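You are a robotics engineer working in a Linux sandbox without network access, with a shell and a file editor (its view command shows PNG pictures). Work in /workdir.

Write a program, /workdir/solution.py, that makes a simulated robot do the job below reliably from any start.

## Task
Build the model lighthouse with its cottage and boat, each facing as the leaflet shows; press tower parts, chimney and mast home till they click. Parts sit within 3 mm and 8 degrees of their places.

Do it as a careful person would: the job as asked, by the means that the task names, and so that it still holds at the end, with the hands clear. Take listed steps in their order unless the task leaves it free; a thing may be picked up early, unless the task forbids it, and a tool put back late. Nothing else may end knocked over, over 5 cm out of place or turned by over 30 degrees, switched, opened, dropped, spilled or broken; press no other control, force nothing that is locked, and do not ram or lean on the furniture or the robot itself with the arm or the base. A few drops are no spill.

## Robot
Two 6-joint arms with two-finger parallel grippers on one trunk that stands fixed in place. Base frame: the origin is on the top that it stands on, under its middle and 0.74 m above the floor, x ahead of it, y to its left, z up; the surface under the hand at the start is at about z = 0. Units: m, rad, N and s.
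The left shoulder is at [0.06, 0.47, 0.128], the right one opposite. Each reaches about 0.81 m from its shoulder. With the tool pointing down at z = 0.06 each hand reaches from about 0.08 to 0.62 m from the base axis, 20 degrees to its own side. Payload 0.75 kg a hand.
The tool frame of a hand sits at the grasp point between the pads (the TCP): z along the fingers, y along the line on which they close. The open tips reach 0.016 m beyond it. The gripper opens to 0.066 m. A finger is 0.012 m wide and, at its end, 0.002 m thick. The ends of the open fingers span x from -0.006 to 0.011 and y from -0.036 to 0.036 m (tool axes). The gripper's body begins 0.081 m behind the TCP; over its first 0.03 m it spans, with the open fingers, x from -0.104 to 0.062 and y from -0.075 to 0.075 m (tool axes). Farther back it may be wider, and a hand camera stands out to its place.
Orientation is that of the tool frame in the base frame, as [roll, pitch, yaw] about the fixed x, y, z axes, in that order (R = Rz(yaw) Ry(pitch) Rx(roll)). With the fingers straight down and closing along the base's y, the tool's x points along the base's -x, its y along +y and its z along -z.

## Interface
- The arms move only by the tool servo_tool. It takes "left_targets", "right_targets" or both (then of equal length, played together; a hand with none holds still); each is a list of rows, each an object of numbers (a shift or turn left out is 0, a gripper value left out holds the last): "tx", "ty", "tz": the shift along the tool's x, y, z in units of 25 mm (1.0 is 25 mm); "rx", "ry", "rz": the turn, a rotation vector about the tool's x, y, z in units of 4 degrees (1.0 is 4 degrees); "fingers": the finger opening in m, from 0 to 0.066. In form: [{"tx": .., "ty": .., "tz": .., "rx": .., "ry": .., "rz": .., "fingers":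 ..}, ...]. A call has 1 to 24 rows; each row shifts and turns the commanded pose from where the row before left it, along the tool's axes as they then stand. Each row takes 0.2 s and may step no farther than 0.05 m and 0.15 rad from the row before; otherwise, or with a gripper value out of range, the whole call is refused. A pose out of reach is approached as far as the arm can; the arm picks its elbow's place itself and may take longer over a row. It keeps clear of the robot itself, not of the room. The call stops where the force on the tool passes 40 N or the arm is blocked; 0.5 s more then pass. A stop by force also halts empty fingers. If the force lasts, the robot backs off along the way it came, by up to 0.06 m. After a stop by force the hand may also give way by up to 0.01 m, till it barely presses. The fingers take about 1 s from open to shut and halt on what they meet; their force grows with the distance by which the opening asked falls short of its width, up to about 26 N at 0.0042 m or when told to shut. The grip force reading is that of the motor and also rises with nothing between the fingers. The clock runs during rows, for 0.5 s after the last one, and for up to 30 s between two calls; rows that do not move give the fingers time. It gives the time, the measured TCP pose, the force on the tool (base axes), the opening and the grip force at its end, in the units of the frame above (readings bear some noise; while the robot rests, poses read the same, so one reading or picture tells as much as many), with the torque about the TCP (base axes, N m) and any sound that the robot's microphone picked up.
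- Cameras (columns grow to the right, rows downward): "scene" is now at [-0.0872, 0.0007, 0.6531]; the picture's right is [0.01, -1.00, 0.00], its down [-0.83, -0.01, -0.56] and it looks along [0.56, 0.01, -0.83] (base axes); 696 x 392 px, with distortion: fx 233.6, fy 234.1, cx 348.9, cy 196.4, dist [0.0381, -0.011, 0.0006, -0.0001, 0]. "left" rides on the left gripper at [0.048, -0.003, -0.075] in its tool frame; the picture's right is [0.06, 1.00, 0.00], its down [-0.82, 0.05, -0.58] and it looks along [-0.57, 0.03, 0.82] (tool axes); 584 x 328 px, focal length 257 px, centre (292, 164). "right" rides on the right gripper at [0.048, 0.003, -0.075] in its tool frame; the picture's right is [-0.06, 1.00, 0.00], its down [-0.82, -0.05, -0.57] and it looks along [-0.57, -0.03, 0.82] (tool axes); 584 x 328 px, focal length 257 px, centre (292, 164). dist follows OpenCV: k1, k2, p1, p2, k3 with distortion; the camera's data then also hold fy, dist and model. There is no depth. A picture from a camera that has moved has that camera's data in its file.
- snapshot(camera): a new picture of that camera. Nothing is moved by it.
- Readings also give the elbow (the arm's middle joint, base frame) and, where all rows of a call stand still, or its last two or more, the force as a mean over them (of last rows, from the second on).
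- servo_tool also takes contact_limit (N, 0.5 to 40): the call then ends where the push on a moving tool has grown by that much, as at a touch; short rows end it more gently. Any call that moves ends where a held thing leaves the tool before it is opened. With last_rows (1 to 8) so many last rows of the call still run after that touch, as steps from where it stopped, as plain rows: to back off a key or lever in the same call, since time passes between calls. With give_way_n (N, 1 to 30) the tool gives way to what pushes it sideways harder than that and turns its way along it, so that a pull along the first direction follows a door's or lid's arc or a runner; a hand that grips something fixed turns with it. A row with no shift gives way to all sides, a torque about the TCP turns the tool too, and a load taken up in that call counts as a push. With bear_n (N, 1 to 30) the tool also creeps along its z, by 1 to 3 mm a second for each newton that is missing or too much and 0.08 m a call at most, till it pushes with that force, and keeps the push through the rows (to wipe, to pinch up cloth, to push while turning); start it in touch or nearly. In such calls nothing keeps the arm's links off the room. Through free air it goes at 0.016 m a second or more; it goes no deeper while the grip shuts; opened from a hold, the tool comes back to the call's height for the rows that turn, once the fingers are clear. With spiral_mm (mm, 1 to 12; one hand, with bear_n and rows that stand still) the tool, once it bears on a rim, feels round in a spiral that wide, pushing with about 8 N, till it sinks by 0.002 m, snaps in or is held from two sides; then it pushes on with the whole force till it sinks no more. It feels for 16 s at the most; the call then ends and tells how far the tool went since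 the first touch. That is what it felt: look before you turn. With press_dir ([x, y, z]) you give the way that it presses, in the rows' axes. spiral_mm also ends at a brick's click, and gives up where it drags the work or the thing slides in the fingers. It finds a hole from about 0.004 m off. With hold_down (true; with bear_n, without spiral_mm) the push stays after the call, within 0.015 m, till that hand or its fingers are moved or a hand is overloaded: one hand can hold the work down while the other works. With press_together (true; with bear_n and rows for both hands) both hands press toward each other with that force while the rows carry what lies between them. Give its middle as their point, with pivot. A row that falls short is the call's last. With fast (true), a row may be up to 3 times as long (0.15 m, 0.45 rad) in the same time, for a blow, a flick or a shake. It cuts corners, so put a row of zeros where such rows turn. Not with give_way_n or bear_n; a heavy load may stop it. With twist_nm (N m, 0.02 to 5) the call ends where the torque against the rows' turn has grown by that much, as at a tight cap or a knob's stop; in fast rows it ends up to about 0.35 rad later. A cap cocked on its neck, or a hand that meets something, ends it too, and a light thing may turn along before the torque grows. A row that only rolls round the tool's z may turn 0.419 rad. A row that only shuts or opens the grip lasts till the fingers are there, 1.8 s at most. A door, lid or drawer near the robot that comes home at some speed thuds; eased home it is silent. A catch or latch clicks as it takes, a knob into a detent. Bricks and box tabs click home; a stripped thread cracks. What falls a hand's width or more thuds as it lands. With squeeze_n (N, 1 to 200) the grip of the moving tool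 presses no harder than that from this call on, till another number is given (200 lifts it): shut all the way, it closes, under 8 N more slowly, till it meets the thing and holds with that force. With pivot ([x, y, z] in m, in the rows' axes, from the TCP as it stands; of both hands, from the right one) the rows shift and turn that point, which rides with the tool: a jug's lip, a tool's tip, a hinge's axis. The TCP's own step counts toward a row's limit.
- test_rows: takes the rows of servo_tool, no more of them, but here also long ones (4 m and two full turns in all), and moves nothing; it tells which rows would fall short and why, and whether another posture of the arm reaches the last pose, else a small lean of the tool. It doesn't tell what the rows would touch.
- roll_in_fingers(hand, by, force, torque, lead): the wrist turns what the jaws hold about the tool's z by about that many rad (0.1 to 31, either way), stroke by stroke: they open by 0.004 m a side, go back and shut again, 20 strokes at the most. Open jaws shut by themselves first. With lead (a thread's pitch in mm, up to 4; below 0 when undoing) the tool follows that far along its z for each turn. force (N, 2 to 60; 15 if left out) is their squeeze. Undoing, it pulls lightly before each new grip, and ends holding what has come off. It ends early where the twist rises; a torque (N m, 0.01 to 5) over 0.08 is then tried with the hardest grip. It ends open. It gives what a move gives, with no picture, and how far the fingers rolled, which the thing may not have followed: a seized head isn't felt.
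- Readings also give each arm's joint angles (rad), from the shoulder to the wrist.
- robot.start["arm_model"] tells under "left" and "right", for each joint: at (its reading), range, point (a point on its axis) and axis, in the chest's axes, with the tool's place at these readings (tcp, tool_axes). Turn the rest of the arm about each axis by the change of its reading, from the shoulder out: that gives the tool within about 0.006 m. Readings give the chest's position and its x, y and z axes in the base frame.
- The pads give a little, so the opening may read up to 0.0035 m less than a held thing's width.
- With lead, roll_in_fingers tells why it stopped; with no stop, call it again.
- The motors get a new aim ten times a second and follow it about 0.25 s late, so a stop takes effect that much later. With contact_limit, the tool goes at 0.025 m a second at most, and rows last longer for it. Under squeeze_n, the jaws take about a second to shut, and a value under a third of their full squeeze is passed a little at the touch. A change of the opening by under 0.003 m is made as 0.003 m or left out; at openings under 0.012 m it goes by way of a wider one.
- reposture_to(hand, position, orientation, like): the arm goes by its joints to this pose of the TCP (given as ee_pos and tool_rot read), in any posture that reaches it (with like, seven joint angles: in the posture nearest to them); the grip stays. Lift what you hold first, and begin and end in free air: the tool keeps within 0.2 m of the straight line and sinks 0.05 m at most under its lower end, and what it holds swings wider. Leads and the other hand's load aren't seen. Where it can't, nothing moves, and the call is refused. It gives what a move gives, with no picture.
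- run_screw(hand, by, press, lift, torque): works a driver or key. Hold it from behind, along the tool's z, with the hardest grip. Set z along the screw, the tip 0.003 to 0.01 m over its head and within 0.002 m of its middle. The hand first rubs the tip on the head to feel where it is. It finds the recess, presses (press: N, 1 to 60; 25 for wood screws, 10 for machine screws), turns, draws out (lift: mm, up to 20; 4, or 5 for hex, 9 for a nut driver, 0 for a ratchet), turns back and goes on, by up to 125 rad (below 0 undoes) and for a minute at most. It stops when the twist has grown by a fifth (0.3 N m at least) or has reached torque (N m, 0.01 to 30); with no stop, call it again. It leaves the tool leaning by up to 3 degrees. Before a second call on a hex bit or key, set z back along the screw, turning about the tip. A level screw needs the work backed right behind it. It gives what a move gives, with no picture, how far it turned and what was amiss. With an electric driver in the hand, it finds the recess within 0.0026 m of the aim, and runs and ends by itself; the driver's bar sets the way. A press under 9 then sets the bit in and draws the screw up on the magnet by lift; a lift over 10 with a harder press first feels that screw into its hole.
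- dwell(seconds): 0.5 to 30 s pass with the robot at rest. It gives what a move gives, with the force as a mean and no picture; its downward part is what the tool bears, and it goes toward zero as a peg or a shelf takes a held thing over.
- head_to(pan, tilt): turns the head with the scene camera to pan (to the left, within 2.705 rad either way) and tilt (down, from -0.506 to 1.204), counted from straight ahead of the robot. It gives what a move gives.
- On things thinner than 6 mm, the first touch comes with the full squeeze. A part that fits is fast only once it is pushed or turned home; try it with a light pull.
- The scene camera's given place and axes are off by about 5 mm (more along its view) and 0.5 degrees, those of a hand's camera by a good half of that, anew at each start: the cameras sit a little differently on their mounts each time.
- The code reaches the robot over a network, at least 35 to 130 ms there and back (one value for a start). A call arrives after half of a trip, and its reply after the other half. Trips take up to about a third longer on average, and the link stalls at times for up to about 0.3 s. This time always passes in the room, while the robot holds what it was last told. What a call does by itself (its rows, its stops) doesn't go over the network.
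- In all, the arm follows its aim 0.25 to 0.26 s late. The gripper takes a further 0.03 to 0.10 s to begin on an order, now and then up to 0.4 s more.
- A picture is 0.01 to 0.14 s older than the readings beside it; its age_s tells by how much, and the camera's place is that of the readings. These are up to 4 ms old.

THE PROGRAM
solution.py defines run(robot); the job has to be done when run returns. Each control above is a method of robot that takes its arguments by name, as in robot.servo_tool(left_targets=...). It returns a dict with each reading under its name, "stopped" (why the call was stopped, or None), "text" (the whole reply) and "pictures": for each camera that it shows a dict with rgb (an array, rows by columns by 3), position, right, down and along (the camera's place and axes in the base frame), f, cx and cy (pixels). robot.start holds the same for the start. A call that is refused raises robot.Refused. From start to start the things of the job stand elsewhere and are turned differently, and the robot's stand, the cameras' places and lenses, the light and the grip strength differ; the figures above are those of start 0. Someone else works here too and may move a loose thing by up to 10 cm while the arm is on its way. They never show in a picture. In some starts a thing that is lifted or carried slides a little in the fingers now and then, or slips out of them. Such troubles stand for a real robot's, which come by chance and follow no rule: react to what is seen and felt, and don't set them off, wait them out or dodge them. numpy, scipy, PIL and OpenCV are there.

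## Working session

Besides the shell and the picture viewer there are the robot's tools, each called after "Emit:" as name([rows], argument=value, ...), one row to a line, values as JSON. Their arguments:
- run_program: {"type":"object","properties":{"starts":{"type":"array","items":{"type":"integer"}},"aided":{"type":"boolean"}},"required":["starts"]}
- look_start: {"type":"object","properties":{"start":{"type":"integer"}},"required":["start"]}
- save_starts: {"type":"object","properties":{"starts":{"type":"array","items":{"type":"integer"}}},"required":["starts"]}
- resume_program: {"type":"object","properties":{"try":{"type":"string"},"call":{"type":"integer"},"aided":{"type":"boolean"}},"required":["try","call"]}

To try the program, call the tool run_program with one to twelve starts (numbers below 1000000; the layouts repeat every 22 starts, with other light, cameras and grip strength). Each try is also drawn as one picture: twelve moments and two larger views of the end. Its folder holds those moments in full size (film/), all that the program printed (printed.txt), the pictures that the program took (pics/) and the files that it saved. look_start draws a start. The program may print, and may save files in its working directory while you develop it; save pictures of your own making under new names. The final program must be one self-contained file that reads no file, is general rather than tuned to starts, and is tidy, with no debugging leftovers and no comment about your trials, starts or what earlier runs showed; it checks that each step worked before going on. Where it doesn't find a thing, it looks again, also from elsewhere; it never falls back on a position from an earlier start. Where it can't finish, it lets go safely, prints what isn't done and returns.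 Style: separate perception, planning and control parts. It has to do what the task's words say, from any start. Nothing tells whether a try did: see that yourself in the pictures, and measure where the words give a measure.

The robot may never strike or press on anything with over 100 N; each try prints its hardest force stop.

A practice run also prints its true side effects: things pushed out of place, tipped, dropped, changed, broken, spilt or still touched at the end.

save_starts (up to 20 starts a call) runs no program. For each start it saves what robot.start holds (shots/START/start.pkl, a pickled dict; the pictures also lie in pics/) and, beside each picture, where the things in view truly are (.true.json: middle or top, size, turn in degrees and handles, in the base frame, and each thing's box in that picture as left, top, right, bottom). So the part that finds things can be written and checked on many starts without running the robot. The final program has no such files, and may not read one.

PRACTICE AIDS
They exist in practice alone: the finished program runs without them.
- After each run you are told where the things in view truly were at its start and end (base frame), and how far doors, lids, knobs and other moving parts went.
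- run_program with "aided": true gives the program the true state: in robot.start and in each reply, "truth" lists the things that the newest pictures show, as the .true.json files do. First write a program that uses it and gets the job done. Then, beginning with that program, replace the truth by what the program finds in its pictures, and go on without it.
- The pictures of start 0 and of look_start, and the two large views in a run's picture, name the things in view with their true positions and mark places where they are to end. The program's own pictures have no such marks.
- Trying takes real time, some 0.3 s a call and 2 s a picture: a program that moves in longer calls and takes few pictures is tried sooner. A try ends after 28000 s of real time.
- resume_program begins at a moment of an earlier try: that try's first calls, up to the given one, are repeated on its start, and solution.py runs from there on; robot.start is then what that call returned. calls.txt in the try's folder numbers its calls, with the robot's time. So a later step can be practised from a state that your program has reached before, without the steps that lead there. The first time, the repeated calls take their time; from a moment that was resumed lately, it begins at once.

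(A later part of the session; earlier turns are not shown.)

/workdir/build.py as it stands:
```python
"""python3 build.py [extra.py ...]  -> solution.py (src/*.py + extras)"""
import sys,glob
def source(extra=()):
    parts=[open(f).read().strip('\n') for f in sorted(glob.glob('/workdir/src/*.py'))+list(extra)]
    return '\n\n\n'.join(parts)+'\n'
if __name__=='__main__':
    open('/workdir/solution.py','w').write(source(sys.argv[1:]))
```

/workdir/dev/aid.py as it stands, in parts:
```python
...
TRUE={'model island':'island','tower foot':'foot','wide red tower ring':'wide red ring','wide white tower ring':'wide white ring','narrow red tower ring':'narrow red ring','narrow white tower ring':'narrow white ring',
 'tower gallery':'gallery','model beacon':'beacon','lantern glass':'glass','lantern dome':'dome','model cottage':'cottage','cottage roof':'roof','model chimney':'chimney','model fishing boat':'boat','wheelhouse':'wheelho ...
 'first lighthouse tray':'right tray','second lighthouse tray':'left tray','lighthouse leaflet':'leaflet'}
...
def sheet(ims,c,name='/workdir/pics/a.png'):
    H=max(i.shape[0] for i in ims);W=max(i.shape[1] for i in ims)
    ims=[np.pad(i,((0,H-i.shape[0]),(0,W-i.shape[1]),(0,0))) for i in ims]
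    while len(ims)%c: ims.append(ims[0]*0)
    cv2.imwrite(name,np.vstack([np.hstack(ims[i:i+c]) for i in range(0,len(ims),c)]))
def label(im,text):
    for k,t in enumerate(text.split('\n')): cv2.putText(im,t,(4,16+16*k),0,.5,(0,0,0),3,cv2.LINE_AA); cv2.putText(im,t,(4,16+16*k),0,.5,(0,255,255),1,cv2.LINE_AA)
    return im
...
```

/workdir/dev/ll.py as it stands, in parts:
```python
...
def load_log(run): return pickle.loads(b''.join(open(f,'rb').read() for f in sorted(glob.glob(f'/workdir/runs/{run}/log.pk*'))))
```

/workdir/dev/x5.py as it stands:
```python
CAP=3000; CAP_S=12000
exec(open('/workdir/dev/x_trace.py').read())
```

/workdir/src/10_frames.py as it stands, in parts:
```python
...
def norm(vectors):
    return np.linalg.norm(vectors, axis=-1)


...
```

```bash
cd /workdir && cat src/00_head.py src/10_frames.py src/20_shapes.py
```

```text
"""Builds the model lighthouse, its cottage and its boat on the island.

Geometry    frames, the shapes of the kit and the kinematics of the arms
Perception  finds things in pictures and keeps a joint estimate of things, arms and cameras
Planning    chooses grasps, regrasps, viewpoints and collision-free paths
Control     moves the soft arms accurately, picks, fits, presses and checks each part

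Lengths are in metres and angles in radians, except in the shapes, which are drawn in millimetres.
"""
from collections import Counter
from contextlib import suppress
from dataclasses import dataclass, field
from functools import lru_cache

import cv2
import numpy as np
from scipy.sparse.csgraph import dijkstra
from scipy.spatial import ConvexHull
from scipy.spatial.transform import Rotation

MM = 0.001
DEG = np.pi / 180
UP = np.array([0.0, 0.0, 1.0])


class Trouble(Exception):
    """A step did not work."""


class GiveUp(Exception):
    """The job can't be finished."""
# ======================================================================================
# Geometry: frames
# ======================================================================================

def turn(axis, angle):
    """Rotation matrices about the x (0), y (1) or z (2) axis."""
    angle = np.asarray(angle, float)
    i, j = (axis + 1) % 3, (axis + 2) % 3
    out = np.zeros(angle.shape + (3, 3))
    out[..., axis, axis] = 1
    out[..., i, i] = out[..., j, j] = np.cos(angle)
    out[..., j, i] = np.sin(angle)
    out[..., i, j] = -out[..., j, i]
    return out


def frame(position=(0, 0, 0), rotation=np.eye(3)):
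    position = np.asarray(position, float)
    out = np.zeros(np.broadcast_shapes(position.shape[:-1], rotation.shape[:-2]) + (4, 4))
    out[..., :3, :3], out[..., :3, 3], out[..., 3, 3] = rotation, position, 1
    return out


def inverse(pose):
    back = np.swapaxes(pose[..., :3, :3], -1, -2)
    return frame(-(back @ pose[..., :3, 3:])[..., 0], back)


def apply(pose, points):
    return np.asarray(points, float) @ np.swapaxes(pose[..., :3, :3], -1, -2) + (
        pose[:3, 3] if pose.ndim == 2 else pose[..., None, :3, 3])


def shifted(pose, shift):
    return frame(pose[..., :3, 3] + shift, pose[..., :3, :3])


def nudge(pose, step):
    """The pose shifted by step[:3] and turned about its own origin by the rotation vector step[3:]."""
    return frame(pose[:3, 3] + step[:3], cv2.Rodrigues(np.array(step[3:], float))[0] @ pose[:3, :3])


def difference(goal, pose):
    """The step that nudges pose to goal."""
    return np.r_[goal[:3, 3] - pose[:3, 3], Rotation.from_matrix(goal[:3, :3] @ pose[:3, :3].T).as_rotvec()]


def lever(offset):
    """Carries a small step of a rigid body over to a point of it that lies at offset."""
    x, y, z = offset
    out = np.eye(6)
    out[:3, 3:] = [[0, z, -y], [-z, 0, x], [y, -x, 0]]
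    return out


def norm(vectors):
    return np.linalg.norm(vectors, axis=-1)


def unit(vectors):
    return vectors / np.maximum(norm(vectors)[..., None], 1e-12)


def surprise(step, covariance):
    return step @ np.linalg.solve(covariance, step)


def spread(shift, angle):
    """A 6 x 6 covariance from the standard deviations of shift and angle (numbers or triples)."""
    return np.diag(np.r_[np.ones(3) * shift, np.ones(3) * angle] ** 2)
# ======================================================================================
# Geometry: shapes (millimetres)
# ======================================================================================

PALETTE = {    # logarithms of red / green, blue / green and brightness: their means, then their deviations
    "none": (0, 0, 4.4, 0.7, 0.6, 0.9),
    "table": (0.30, -0.37, 4.58, 0.04, 0.06, 0.25), "tray": (-0.03, 0.03, 4.57, 0.035, 0.03, 0.22),
    "white": (0.08, -0.10, 4.93, 0.05, 0.06, 0.3), "wood": (0.15, -0.19, 5.0, 0.05, 0.07, 0.3),
    "red": (1.4, -0.5, 3.6, 0.5, 0.3, 0.55), "black": (0, 0.02, 3.6, 0.07, 0.07, 0.33),
    "glass": (0, -0.02, 5.05, 0.04, 0.05, 0.17), "yellow": (0.26, -1.2, 4.4, 0.07, 0.45, 0.45),
    "brass": (0.31, -1.0, 4.2, 0.1, 0.35, 0.4), "slate": (0.02, -0.01, 4.05, 0.06, 0.05, 0.3),
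    "teal": (-0.8, 0, 3.8, 0.4, 0.06, 0.35), "brown": (0.36, -0.3, 3.6, 0.12, 0.15, 0.35),
    "clay": (0.68, -0.75, 4.25, 0.12, 0.28, 0.38), "navy": (-0.2, 0.22, 3.7, 0.18, 0.14, 0.38),
    "sea": (-0.49, 0.18, 4.5, 0.14, 0.05, 0.25), "rock": (0.12, -0.17, 4.68, 0.035, 0.04, 0.2),
    "stone": (0.08, -0.09, 4.98, 0.04, 0.04, 0.2), "card": (0.07, -0.11, 4.75, 0.05, 0.07, 0.4)}
MATERIALS = tuple(PALETTE)
PANE = MATERIALS.index("navy")


def loft(rings, materials):
    """A surface through rings of equally many points, as corners, triangles and their materials."""
    count = len(rings[0])
    if isinstance(materials, str):
        materials = [materials] * (len(rings) - 1)
    a = (np.arange(len(materials))[:, None] * count + np.arange(count)).ravel()
    b = a - a % count + (a + 1) % count
    paint = np.repeat([MATERIALS.index(name) for name in materials], count)
    return np.vstack(rings), np.r_[np.c_[a, b, b + count], np.c_[a, b + count, a + count]], np.r_[paint, paint]


def level(outline, z):
    return np.c_[np.asarray(outline, float), np.full(len(outline), z)]


def lathe(profile, materials, at=(0, 0), count=36):
    angles = np.arange(count) * 2 * np.pi / count
    return loft([level(np.c_[np.cos(angles), np.sin(angles)] * radius + at, z) for radius, z in profile], materials)


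def hub(ring):
    return np.tile(np.mean(ring, 0), (len(ring), 1))


def closed(rings, material):
    return loft([hub(rings[0]), *rings, hub(rings[-1])], material)


def rectangle(width, depth, at=(0, 0)):
    return np.array([(-width, -depth), (width, -depth), (width, depth), (-width, depth)]) / 2 + at


def rounded(width, depth, radius):
    angles = (np.arange(4)[:, None] + np.linspace(0, 1, 5)) * np.pi / 2
    corners = np.array([(1, 1), (-1, 1), (-1, -1), (1, -1)])[:, None] * (width / 2 - radius, depth / 2 - radius)
    return (np.stack([np.cos(angles), np.sin(angles)], -1) * radius + corners).reshape(-1, 2)


def inset(outline, by):
    along = unit(np.roll(outline, -1, 0) - outline)
    inward = np.c_[-along[:, 1], along[:, 0]]
    mitre = inward + np.roll(inward, 1, 0)
    return outline + by * mitre / (mitre * inward).sum(1, keepdims=True)


def prism(outline, low, high, material, chamfer=0.0, drop=None):
    outline, drop = np.asarray(outline, float), chamfer if drop is None else drop
    return closed([level(outline, low), level(outline, high - drop), level(inset(outline, chamfer), high)], material)


def round_peg(radius, low, high, at=(0, 0), count=32):
    return lathe([(0, low), (radius, low), (radius, high - 2), (radius - 1, high), (0, high)], "wood", at, count)


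def square_peg(width, depth, low, high, at=(0, 0)):
    return prism(rectangle(width, depth, at), low, high, "wood", 1.3, 1.9)


def pane(left, right, low, high, y, quarter=0, y_high=None):
    """A painted door or window on the wall that faces -y, turned by so many quarters."""
    y_high = y if y_high is None else y_high
    ring = np.array([(left, y, low), (right, y, low), (right, y_high, high), (left, y_high, high)])
    ring = ring @ turn(2, quarter * np.pi / 2).T
    return loft([ring, hub(ring)], "navy")


class Mesh:
    """Triangles, and the edges among them that can show in a picture."""

    def __init__(self, pieces, soft=False, clear=False):
        self.soft = soft      # its edges are rounded, so only the silhouette is of use
        self.clear = clear    # its far edges show through it
        corners, faces, paints, offset = [], [], [], 0
        for points, triangles, paint in pieces:
            _, first, same = np.unique(np.round(points, 6) + 0.0, axis=0, return_index=True, return_inverse=True)
            corners.append(points * MM)
            faces.append(first[same.ravel()][triangles] + offset)
            paints.append(paint)
            offset += len(points)
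        self.corners, faces = np.vstack(corners), np.vstack(faces)
        a, b, c = self.corners[faces.T]
        normals = np.cross(b - a, c - a)
        real = norm(normals) > 1e-12
        self.faces, self.normals, self.paint = faces[real], unit(normals[real]), np.concatenate(paints)[real]
        self.areas = norm(normals[real]) / 2
        self.pale = MATERIALS[np.bincount(self.paint, self.areas).argmax()] in ("white", "glass")    # it takes on the colours around it
        beside = {}
        for index, face in enumerate(self.faces):
            for pair in zip(face, np.roll(face, 1)):
                beside.setdefault((min(pair), max(pair)), []).append(index)
        sides = np.array([(faces[0], faces[-1]) for faces in beside.values()])
        flatness = (self.normals[sides[:, 0]] * self.normals[sides[:, 1]]).sum(1)
        crease = (flatness < 0.55) | (np.ptp(self.paint[sides], axis=1) > 0) | (sides[:, 0] == sides[:, 1])
        keep = crease | (flatness < 0.9999)
        self.edges, self.sides, self.crease = np.array(list(beside))[keep], sides[keep], crease[keep]
        self.turned = np.zeros(len(self.edges), bool)    # the edges that look the same however it is turned about its axis
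        self.low, self.high = self.corners.min(0), self.corners.max(0)
        self.middle = (self.low + self.high) / 2
        self.radius = norm(self.corners - self.middle).max()
        self.hull = self.corners[ConvexHull(self.corners).vertices]

    def scatter(self, count):
        """Points spread evenly over the surface, with their normals and materials."""
        total = np.cumsum(self.areas)
        face = np.searchsorted(total, (np.arange(count) + 0.5) / count * total[-1])
        shares = np.random.default_rng(0).dirichlet((1.5, 1.5, 1.5), count)
        return (self.corners[self.faces[face]] * shares[..., None]).sum(1), self.normals[face], self.paint[face]


def block(width, depth, low, high, at=(0, 0), radius=0.0, pose=np.eye(4)):
    """A collision solid: its frame, its half sizes and the radius of its upright edges."""
    middle = frame(np.array([*at, (low + high) / 2]) * MM)
    return pose @ middle, np.array([width, depth, high - low]) / 2 * MM, radius * MM


def drum(radius, low, high, at=(0, 0)):
    return block(2 * radius, 2 * radius, low, high, at, radius)


@dataclass(eq=False)
class Kind:
    """A piece of the kit: how it looks, where it goes and how it can be held."""
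    name: str
    mesh: Mesh
    solids: list
    round: bool = False     # it looks the same at every turn about its axis
    on: str = None          # the piece that it goes onto
    seat: tuple = None      # its place in that piece's frame
    depth: float = 0        # how far it slides on
    clicks: bool = False
    grips: tuple = ()       # azimuth of the lean (degrees), width, point of contact, how far behind the fingertips
    fold: int = 1           # in so many turns about its axis it looks and fits the same
    edge_grips: tuple = ()  # less sure ones on upright edges or pegs: azimuth, width, how far down the fingertips go
    facings: int = 1        # in so many turns about its axis only its details tell which way it faces
    rise: float = None      # how high over its seat it comes clear, if that is more than the depth
    reversible: bool = False    # both its ends are alike
    stand: str = None       # what it comes standing in
    top: tuple = None       # the opening and the height at which the fingertips press it home
    slippery: bool = False  # they slip off its top easily
    wobbly: bool = False    # it can tilt on its peg, but clicks only when upright

    def __post_init__(self):
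        self.rise, self.lathed, self.large = self.rise or self.depth, self.round or self.facings > 4, self.mesh.radius > 0.1
        if self.lathed:
            self.mesh.turned = self.mesh.paint[self.mesh.sides[:, 0]] != PANE


ROCK = np.array([(-99.8, 65.6), (-113.7, 39.9), (-111.8, -5.2), (-95.8, -30.2), (-49.1, -33.4), (-22.2, -12.2),
                 (-21.3, -4.3), (29.7, -5.9), (69.6, 6.1), (79.6, 40.1), (61.6, 68.2), (-33.9, 66.5)])
SEA_TOP, ROCK_TOP, TRAY_FLOOR = 16, 30, 4
TOWER_AT, COTTAGE_AT, BOAT_AT = (-66, 18), (26, 34), (62, -43)


def island_kind():
    sea = rectangle(240, 150)
    pieces = [closed([level(inset(sea, 2), 0), level(sea, 2), level(sea, SEA_TOP - 2), level(inset(sea, 2), SEA_TOP)], "sea"),
              loft([level(ROCK, SEA_TOP), level(ROCK, ROCK_TOP - 2), level(inset(ROCK, 1.4), ROCK_TOP),
                    level(ROCK * 0 + (-45, 25), ROCK_TOP)], "rock"),
              square_peg(22, 22, ROCK_TOP, 40, TOWER_AT), square_peg(36, 18, ROCK_TOP, 38, COTTAGE_AT),
              square_peg(26, 11, SEA_TOP, 23, BOAT_AT)]
    pieces += [prism(rectangle(23, 7.3, (-66, -36.3 - 7.3 * step)), SEA_TOP, 26 - 4 * step, "stone") for step in range(3)]
    return Kind("island", Mesh(pieces), [block(240, 150, 0, SEA_TOP), block(94, 100, 0, ROCK_TOP, (-67, 16), 22),
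                                         block(130, 74, 0, ROCK_TOP, (15, 31), 15), block(23, 22, 0, 25, (-66, -43)),
                                         block(22, 22, 0, 40, TOWER_AT), block(36, 18, 0, 38, COTTAGE_AT),
                                         block(26, 11, 0, 23, BOAT_AT)])


def ring_kind(name, material, below, above, peg, on, seat, height=34, door=False):
    pieces = [lathe([(0, 0), (below, 0), (above, height), (0, height)], material, count=40),
              round_peg(peg, height, height + 10)]
    if door:
        pieces.append(pane(-6.2, 6.2, 2, 25, -below - 0.1, y_high=-below + 1.4))
    grips = [(azimuth, below + above, (0, 0, height * 0.55), 13) for azimuth in (range(0, 360, 15) if door else [0])]
    return Kind(name, Mesh(pieces), [drum(below, 0, height / 2), drum((below + above) / 2, 0, height),
                                     drum(peg, 0, height + 10)], not door, on, seat, 10, True, tuple(grips),
                facings=72 if door else 1, top=(0, height + 10))


def tower_kinds():
    gallery = [lathe([(0, 0), (15.5, 0), (17.1, 9), (27, 9), (27, 20.7), (23.8, 20.7), (23.8, 14), (0, 14)], "black", count=40),
               lathe([(12, 14), (12, 20.5), (11, 22), (4, 22), (4, 14), (0, 14)], ["wood"] * 3 + ["black"] * 2)]
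    beacon = [lathe([(0, 0), (2.7, 0), (3.65, 1.5), (3.65, 7.5), (7.45, 7.5), (7.45, 20.1), (4.9, 24.1), (0, 25.8)], "yellow", count=24)]
    glass = [lathe([(12, 0), (15.6, 0), (15.6, 38), (12, 38), (12, 0)], "glass", count=40)]
    dome = [lathe([(0, 0), (11, 0), (11, 6.4), (18.5, 6.4), (19, 14), (18, 16), (15, 21), (10.5, 26), (2.4, 29.6),
                   (2.4, 35), (3.8, 35.5), (1.8, 40), (0, 40)], ["red"] * 9 + ["brass"] * 3)]
    return [
        ring_kind("foot", "white", 29, 26.6, 13.4, "island", (*TOWER_AT, ROCK_TOP), 38, door=True),
        ring_kind("wide red ring", "red", 26.2, 24, 12.1, "foot", (0, 0, 38)),
        ring_kind("wide white ring", "white", 24.1, 21.8, 10.3, "wide red ring", (0, 0, 34)),
        ring_kind("narrow red ring", "red", 21.1, 18.9, 9.2, "wide white ring", (0, 0, 34)),
        ring_kind("narrow white ring", "white", 19.1, 17.2, 7.4, "narrow red ring", (0, 0, 34)),
        Kind("gallery", Mesh(gallery), [drum(17, 0, 22), drum(27, 9, 21)], True, "narrow white ring", (0, 0, 34), 10, True,
             ((0, 54, (0, 0, 15), 8),), top=(13, 22)),
        Kind("beacon", Mesh(beacon), [drum(3, 0, 8), drum(7.5, 8, 26)], True, "gallery", (0, 0, 14.2), 6.2, False,
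             ((0, 15, (0, 0, 17.5), 4),), rise=7.8, stand="holder"),
        Kind("glass", Mesh(glass, clear=True), [drum(15.6, 0, 38)], True, "gallery", (0, 0, 14), 8, True, ((0, 31, (0, 0, 25), 12),),
             rise=27, reversible=True, top=(26.5, 38), slippery=True),
        Kind("dome", Mesh(dome), [drum(11, 0, 26), drum(19, 6.4, 18), drum(4, 0, 40)], True, "glass", (0, 0, 31.6), 6.4, True,
             ((0, 38, (0, 0, 11.5), 7),), top=(14, 27.5), slippery=True)]


def cottage_kinds():
    walls = [prism(rectangle(52, 34), 0, 27.5, "white"), square_peg(32, 16, 27.5, 35), pane(-4.4, 4.4, 0.3, 17.7, -17.1),
             pane(12, 20, 10.5, 19.2, -17.1), pane(-20, -12, 10.5, 19.2, -17.1)]
    gables = [np.array([(x, -20, 0), (x, 20, 0), (x, 20, 8.5), (x, 0, 22.7), (x, -20, 8.5)]) for x in (-28, 28)]
    stack = np.array([(10, -7, 17.7), (24, -7, 17.7), (24, 0, 22.7), (24, 7, 17.7), (10, 7, 17.7), (10, 0, 22.7)])
    roof = [closed(gables, "slate"), closed([stack, level(stack[:, :2], 28.6)], "white"), round_peg(3, 28.6, 38, (17, 0), 16)]
    chimney = [lathe([(3.5, 8), (3.5, 0), (6.3, 0), (6.3, 16), (3.5, 16), (3.5, 8)], ["black"] + ["clay"] * 3 + ["black"], count=24)]
    return [
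        Kind("cottage", Mesh(walls), [block(52, 34, 0, 27.5), block(32, 16, 0, 35)], False, "island", (*COTTAGE_AT, ROCK_TOP),
             8, False, tuple((azimuth, 52 if azimuth % 180 else 34, (0, 0, 17), 11) for azimuth in (0, 90, 180, 270)), facings=2),
        Kind("roof", Mesh(roof), [*(block(56, depth, 0, 23.2 - 0.355 * depth) for depth in (40, 30, 20, 10, 2)),
                                  block(14, 14, 0, 28.6, (17, 0)), drum(3, 0, 38, (17, 0))], False, "cottage", (0, 0, 27.5), 7.5, False,
             tuple((azimuth, 56, (0, 0, 11), 7) if azimuth % 180 else (azimuth, 40, (0, 0, 6), 4) for azimuth in (0, 90, 180, 270)),
             facings=2),
        Kind("chimney", Mesh(chimney), [drum(6.3, 0, 16)], True, "roof", (17, 0, 28.6), 9.4, True, ((0, 12.6, (0, 0, 9), 4.5),),
             reversible=True, top=(8, 16), wobbly=True)]


def boat_kinds():
    side = [(-36, 11), (-22.3, 14), (9.8, 14), (26, 8)]
    plan = np.array([(x, -y) for x, y in side] + [(36, 0)] + side[::-1])
    boat = [loft([level(plan * 0, 0), level(plan, 0), level(plan, 17.5), level(plan * (0.915, 0.86) - (0.3, 0), 17.51),
                  level(plan * 0, 17.51)], ["teal"] * 3 + ["wood"]),
            square_peg(10, 10, 17.5, 24.8, (-19, 0)), round_peg(2.6, 17.5, 27, (13, 0), 16)]
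    wheelhouse = [prism(rectangle(18, 18), 0, 18.5, "yellow"), prism(rectangle(20.4, 20.4), 18.5, 20, "white")]
    wheelhouse += [pane(-5.3, 5.3, 10.2, 14.8, -9.1, quarter) for quarter in range(4)]
    mast = [lathe([(0, 0), (6, 0), (6, 16), (2.5, 16), (1.8, 58.4), (3.2, 61), (1.9, 64), (0, 64)],
                  ["brown"] * 4 + ["red"] * 3, count=20)]
    return [
        Kind("boat", Mesh(boat), [block(56, 28, 0, 17.5, (-8, 0), 5), block(30, 14, 0, 17.5, (21, 0), 7),
                                  block(10, 10, 0, 24.8, (-19, 0)), drum(2.6, 0, 27, (13, 0))], False, "island",
             (BOAT_AT[0] + 2, BOAT_AT[1], SEA_TOP), 7, False, ((0, 28, (-5, 0, 10), 7), (180, 28, (-5, 0, 10), 7)), facings=2,
             edge_grips=tuple((azimuth, 5.2, (13, 0, 18.8)) for azimuth in range(0, 360, 15))),
        Kind("wheelhouse", Mesh(wheelhouse), [block(19, 19, 0, 20)], False, "boat", (-19, 0, 17.5), 7.3, False,
             ((0, 20, (0, 0, 12), 6),), fold=4, edge_grips=((45, 26.5, (0, 0, 10)),), top=(0, 20)),
        Kind("mast", Mesh(mast), [drum(6, 0, 16), drum(3, 0, 64)], True, "boat", (13, 0, 17.5), 9.5, True,
             ((0, 12, (0, 0, 10), 5),), stand="peg", top=(6, 16), wobbly=True)]


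def fixture_kinds():
    tray = [loft([level(rounded(*size), z) for *size, z in [(264, 313, 14, 0), (271, 321, 14, 6), (268, 318, 12.5, 13),
                                                           (262, 312, 10, 13), (255, 305, 8, 4), (0, 0, 0, 4)]], "tray")]
    rims = [block(8, 321, 0, 13, (x, 0)) for x in (-131.5, 131.5)] + [block(271, 8, 0, 13, (0, y)) for y in (-156.5, 156.5)]
    slope = frame((0, -0.095, 0), turn(0, -30 * DEG))
    board = prism(rectangle(420, 3), 0, 305, "card")
    leaflet = [prism(rectangle(420, 193), 0, 2, "card"), (apply(slope, board[0] * MM) / MM, *board[1:])]
    leaflet += [closed([np.array([(x + side, -92, 2), (x + side, 84, 2), (x + side, 22, 200)]) for side in (-1.5, 1.5)], "card")
                for x in (-126, 126)]
    return [Kind("tray", Mesh(tray, soft=True), [block(262, 312, 0, TRAY_FLOOR), *rims]),
            Kind("leaflet", Mesh(leaflet), [block(420, 193, 0, 2), block(420, 4, 0, 305, pose=slope), block(256, 110, 0, 150, (0, 30))]),
            Kind("holder", Mesh([lathe([(0, 0), (9.6, 0), (9.6, 11), (0, 11)], "wood", count=24)]), [drum(9.6, 0, 11)], True),
            Kind("peg", Mesh([round_peg(2.6, 0, 8, count=12)]), [drum(2.6, 0, 8)], True)]


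PARTS = tower_kinds() + cottage_kinds() + boat_kinds()    # in the order of the leaflet's steps
KINDS = {kind.name: kind for kind in [island_kind(), *PARTS, *fixture_kinds()]}


def stack(kind):
    """The pieces from the island up to this one."""
    return [] if kind.on is None else stack(KINDS[kind.on]) + [kind]


def lying(kind, down):
    """The pose of a piece on the ground with this direction of its own pointing down."""
    rotation = turn(1, np.arccos(np.clip(-down[2], -1, 1))) @ turn(2, -np.arctan2(down[1], down[0]))
    return frame(-UP * (kind.mesh.hull @ rotation[2]).min(), rotation)


def distinct(kind, downs, angle):
    """Those of the directions that lie at least an angle apart, allowing for the piece's symmetry."""
    kept = []
    for down in downs:
        if kind.lathed:
            down = np.array([np.hypot(*down[:2]), 0, -abs(down[2]) if kind.reversible else down[2]])
        alike = turn(2, np.arange(kind.fold) * 2 * np.pi / kind.fold) @ down
        if not kept or (alike @ np.transpose(kept)).max() < np.cos(angle):
            kept.append(down)
    return kept


@lru_cache
def rests(kind):
    """The poses in which a piece lies firmly on level ground, upright first."""
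    hull = ConvexHull(kind.mesh.hull)
    cones = kind.mesh.hull[hull.simplices] - kind.mesh.middle
    volumes = np.abs(np.linalg.det(cones))
    points = kind.mesh.hull - kind.mesh.middle - volumes @ cones.sum(1) / 4 / volumes.sum()
    rocked = turn(2, np.arange(12) * 30 * DEG) @ turn(1, 16 * DEG) @ -UP
    downs = sorted(hull.equations[:, :3], key=lambda down: (points @ down).max())
    firm = [down for down in downs
            if (points @ (rocked @ lying(kind, down)[:3, :3]).T).max(0).min() > (points @ down).max() - 0.1 * MM]
    return [lying(kind, down) for down in distinct(kind, [-UP] + firm, 25 * DEG)]


@lru_cache
def tumbles(kind):
    """Poses with every side down, as a piece has that leans on something."""
    heights = np.linspace(-1, 1, 400)
    downs = turn(2, np.arange(400) * 2.4)[:, :, 0] * np.sqrt(1 - heights ** 2)[:, None] + np.outer(heights, UP)
    return [shifted(lying(kind, down), UP * lift) for down in distinct(kind, downs, (15 if kind.lathed else 26) * DEG)
            for lift in (0, 7 * MM)]


def finger_hulls(opening):
    """Convex clouds of points in the tool frame that enclose what a hand's camera sees of its fingers."""
    wedge = [(-2.5, 0, 16), (7.5, 0, 16), (7.5, 1.5, 16), (25, 2, -60), (25, 27, -60), (-14, 2.5, -75), (-14, 90, -75)]
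    bar = [(x, y, z) for x, z in ((26, -43), (32, -50), (20, -60)) for y in (6, 30)]
    return [(np.array(cloud) * MM + (0, opening / 2, 0)) * (1, side, 1) for cloud in (wedge, bar) for side in (1, -1)]
```

```bash
cd /workdir && cat dev/ll.py dev/aid.py | head -80; cat dev/t47.py
```

```text
import pickle,glob
def load_log(run): return pickle.loads(b''.join(open(f,'rb').read() for f in sorted(glob.glob(f'/workdir/runs/{run}/log.pk*'))))
np.set_printoptions(suppress=True, precision=3, linewidth=190)
TRUE={'model island':'island','tower foot':'foot','wide red tower ring':'wide red ring','wide white tower ring':'wide white ring','narrow red tower ring':'narrow red ring','narrow white tower ring':'narrow white ring',
 'tower gallery':'gallery','model beacon':'beacon','lantern glass':'glass','lantern dome':'dome','model cottage':'cottage','cottage roof':'roof','model chimney':'chimney','model fishing boat':'boat','wheelhouse':'wheelhouse','model mast':'mast',
 'first lighthouse tray':'right tray','second lighthouse tray':'left tray','lighthouse leaflet':'leaflet'}
def true_pose(t):
    c=np.array(t['centre'])
    if t['tilt']>45:
        R=turn(2,t['yaw']*DEG)@turn(0,np.pi/2); return frame(c-R[:,2]*t['size'][2]/2,R)
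    return frame([c[0],c[1],t['foot_top_z'][0]],turn(2,t['yaw']*DEG))
def draw(view,bodies,ks=None,s=2,crop=None,rot=True,gamma=.8):
    im=cv2.resize((255*(view.image[...,::-1]/255)**gamma).clip(0,255).astype('u1'),None,fx=s,fy=s,interpolation=cv2.INTER_CUBIC)
    for k in (range(len(bodies)) if ks is None else ks):
        o=view.outline([bodies[k]]+bodies[:k]+bodies[k+1:],250)
        if o is None: continue
        for p in (view.pixels(apply(bodies[k][1],o.points))+.5)*s-.5: cv2.circle(im,(int(round(p[0]*4)),int(round(p[1]*4))),3,(0,255,0),-1,cv2.LINE_AA,2)
    if crop is not None:
        x0,y0,w,h=crop; x0=int(np.clip(x0,0,view.size[0]-w)); y0=int(np.clip(y0,0,view.size[1]-h)); im=im[int(y0*s):int(y0*s)+int(h*s),int(x0*s):int(x0*s)+int(w*s)]
    return np.ascontiguousarray(im[::-1,::-1] if rot else im)
def sheet(ims,c,name='/workdir/pics/a.png'):
    H=max(i.shape[0] for i in ims);W=max(i.shape[1] for i in ims)
    ims=[np.pad(i,((0,H-i.shape[0]),(0,W-i.shape[1]),(0,0))) for i in ims]
    while len(ims)%c: ims.append(ims[0]*0)
    cv2.imwrite(name,np.vstack([np.hstack(ims[i:i+c]) for i in range(0,len(ims),c)]))
def label(im,text):
    for k,t in enumerate(text.split('\n')): cv2.putText(im,t,(4,16+16*k),0,.5,(0,0,0),3,cv2.LINE_AA); cv2.putText(im,t,(4,16+16*k),0,.5,(0,255,255),1,cv2.LINE_AA)
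    return im
def six(d): return '[%s | %s]'%(' '.join('%.1f'%v for v in d[:3]/MM),' '.join('%.1f'%v for v in d[3:]/DEG))
def heading(pose): return np.arctan2(pose[1, 0], pose[0, 0])
def wrap(angle): return (angle + np.pi) % (2 * np.pi) - np.pi
"""truth of some things per call. usage: t47.py run a b name..."""
exec(open('/workdir/dev/lib.py').read())
run,a,b=sys.argv[1],int(sys.argv[2]),int(sys.argv[3]); base=int(os.environ.get('BASE',0))
start,L=__import__('ll').load_log(run); L=[l for l in L if l[2] is not None]; last=None
for i in range(a,b+1):
    r=L[i-1-base][2]; T={TRUE.get(t['name']):t for t in r.get('truth') or []}
    s=' | '.join('%s %d %d z%d-%d /%d @%d'%(n[:5],*(np.array(T[n]['centre'][:2])*1e3).round(),*(np.array(T[n]['foot_top_z'])*1e3).round(),T[n]['tilt'],T[n]['yaw']) for n in sys.argv[4:] if n in T)
    if s!=last: print(i,s,r.get('heard') or '')
    last=s
```

```bash
cd /workdir/dev && export OMP_NUM_THREADS=1 OPENBLAS_NUM_THREADS=1 && cat > t90.py <<'E'
"""crops of a thing by the azimuth from which it is seen, in its true frame"""
exec(open('/workdir/dev/lib.py').read())
import ll
name=sys.argv[1]; best={}
for run in sys.argv[2:]:
    start,L=ll.load_log(run)
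    for nm,kw,r in L:
        if not r or not r.get('pictures'): continue
        T={TRUE.get(t['name']):t for t in r.get('truth') or []}
        if name not in T or T[name]['tilt']>5: continue
        t=T[name]; c=np.array(t['centre'])
        for cam,p in r['pictures'].items():
            if cam=='scene': continue
            d=np.array(p['position'])-c; dist=norm(d); el=np.degrees(np.arcsin(d[2]/dist))
            az=(np.degrees(np.arctan2(d[1],d[0]))-t['yaw'])%360
            z=-d@p['along']
            if z<.03: continue
            u=p['cx']+p['f']*(-d@p['right'])/z; v=p['cy']+p['f']*(-d@p['down'])/z
            if not(80<u<500 and 60<v<270): continue
            k=int((az+22.5)//45%8); sc=np.cos(np.radians(el))/dist
            if k not in best or sc>best[k][0]:
                im=np.pad(p['rgb'][...,::-1],((90,90),(90,90),(0,0)))[int(v):int(v)+180,int(u):int(u)+180][::-1,::-1]
                best[k]=(sc,label(cv2.resize(np.ascontiguousarray(im),None,fx=1.7,fy=1.7,interpolation=cv2.INTER_CUBIC),'az %d el %d'%(az,el)))
sheet([best[k][1] for k in sorted(best)],4)
E
python3 t90.py wheelhouse 039_start50 039_start48 039_start61 039_start64 039_start51 039_start54 039_start63 039_start60
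```

```text
(no output)
```

View /workdir/pics/a.png

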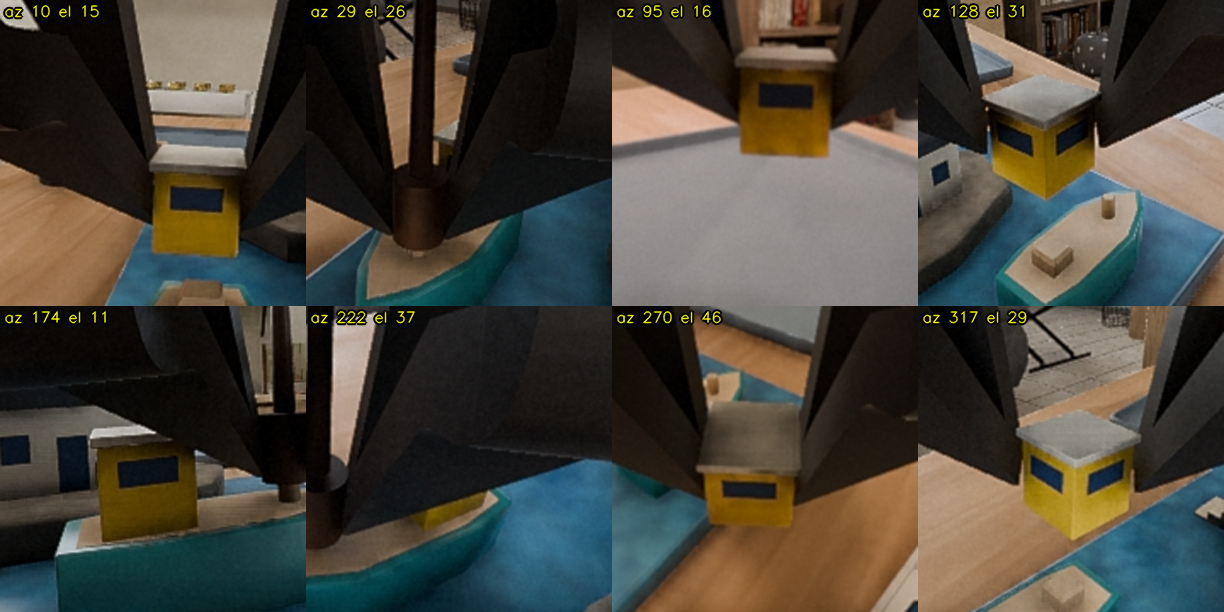

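```bash
cd /workdir && python3 build.py dev/x5.py
```

```text
(no output)
```

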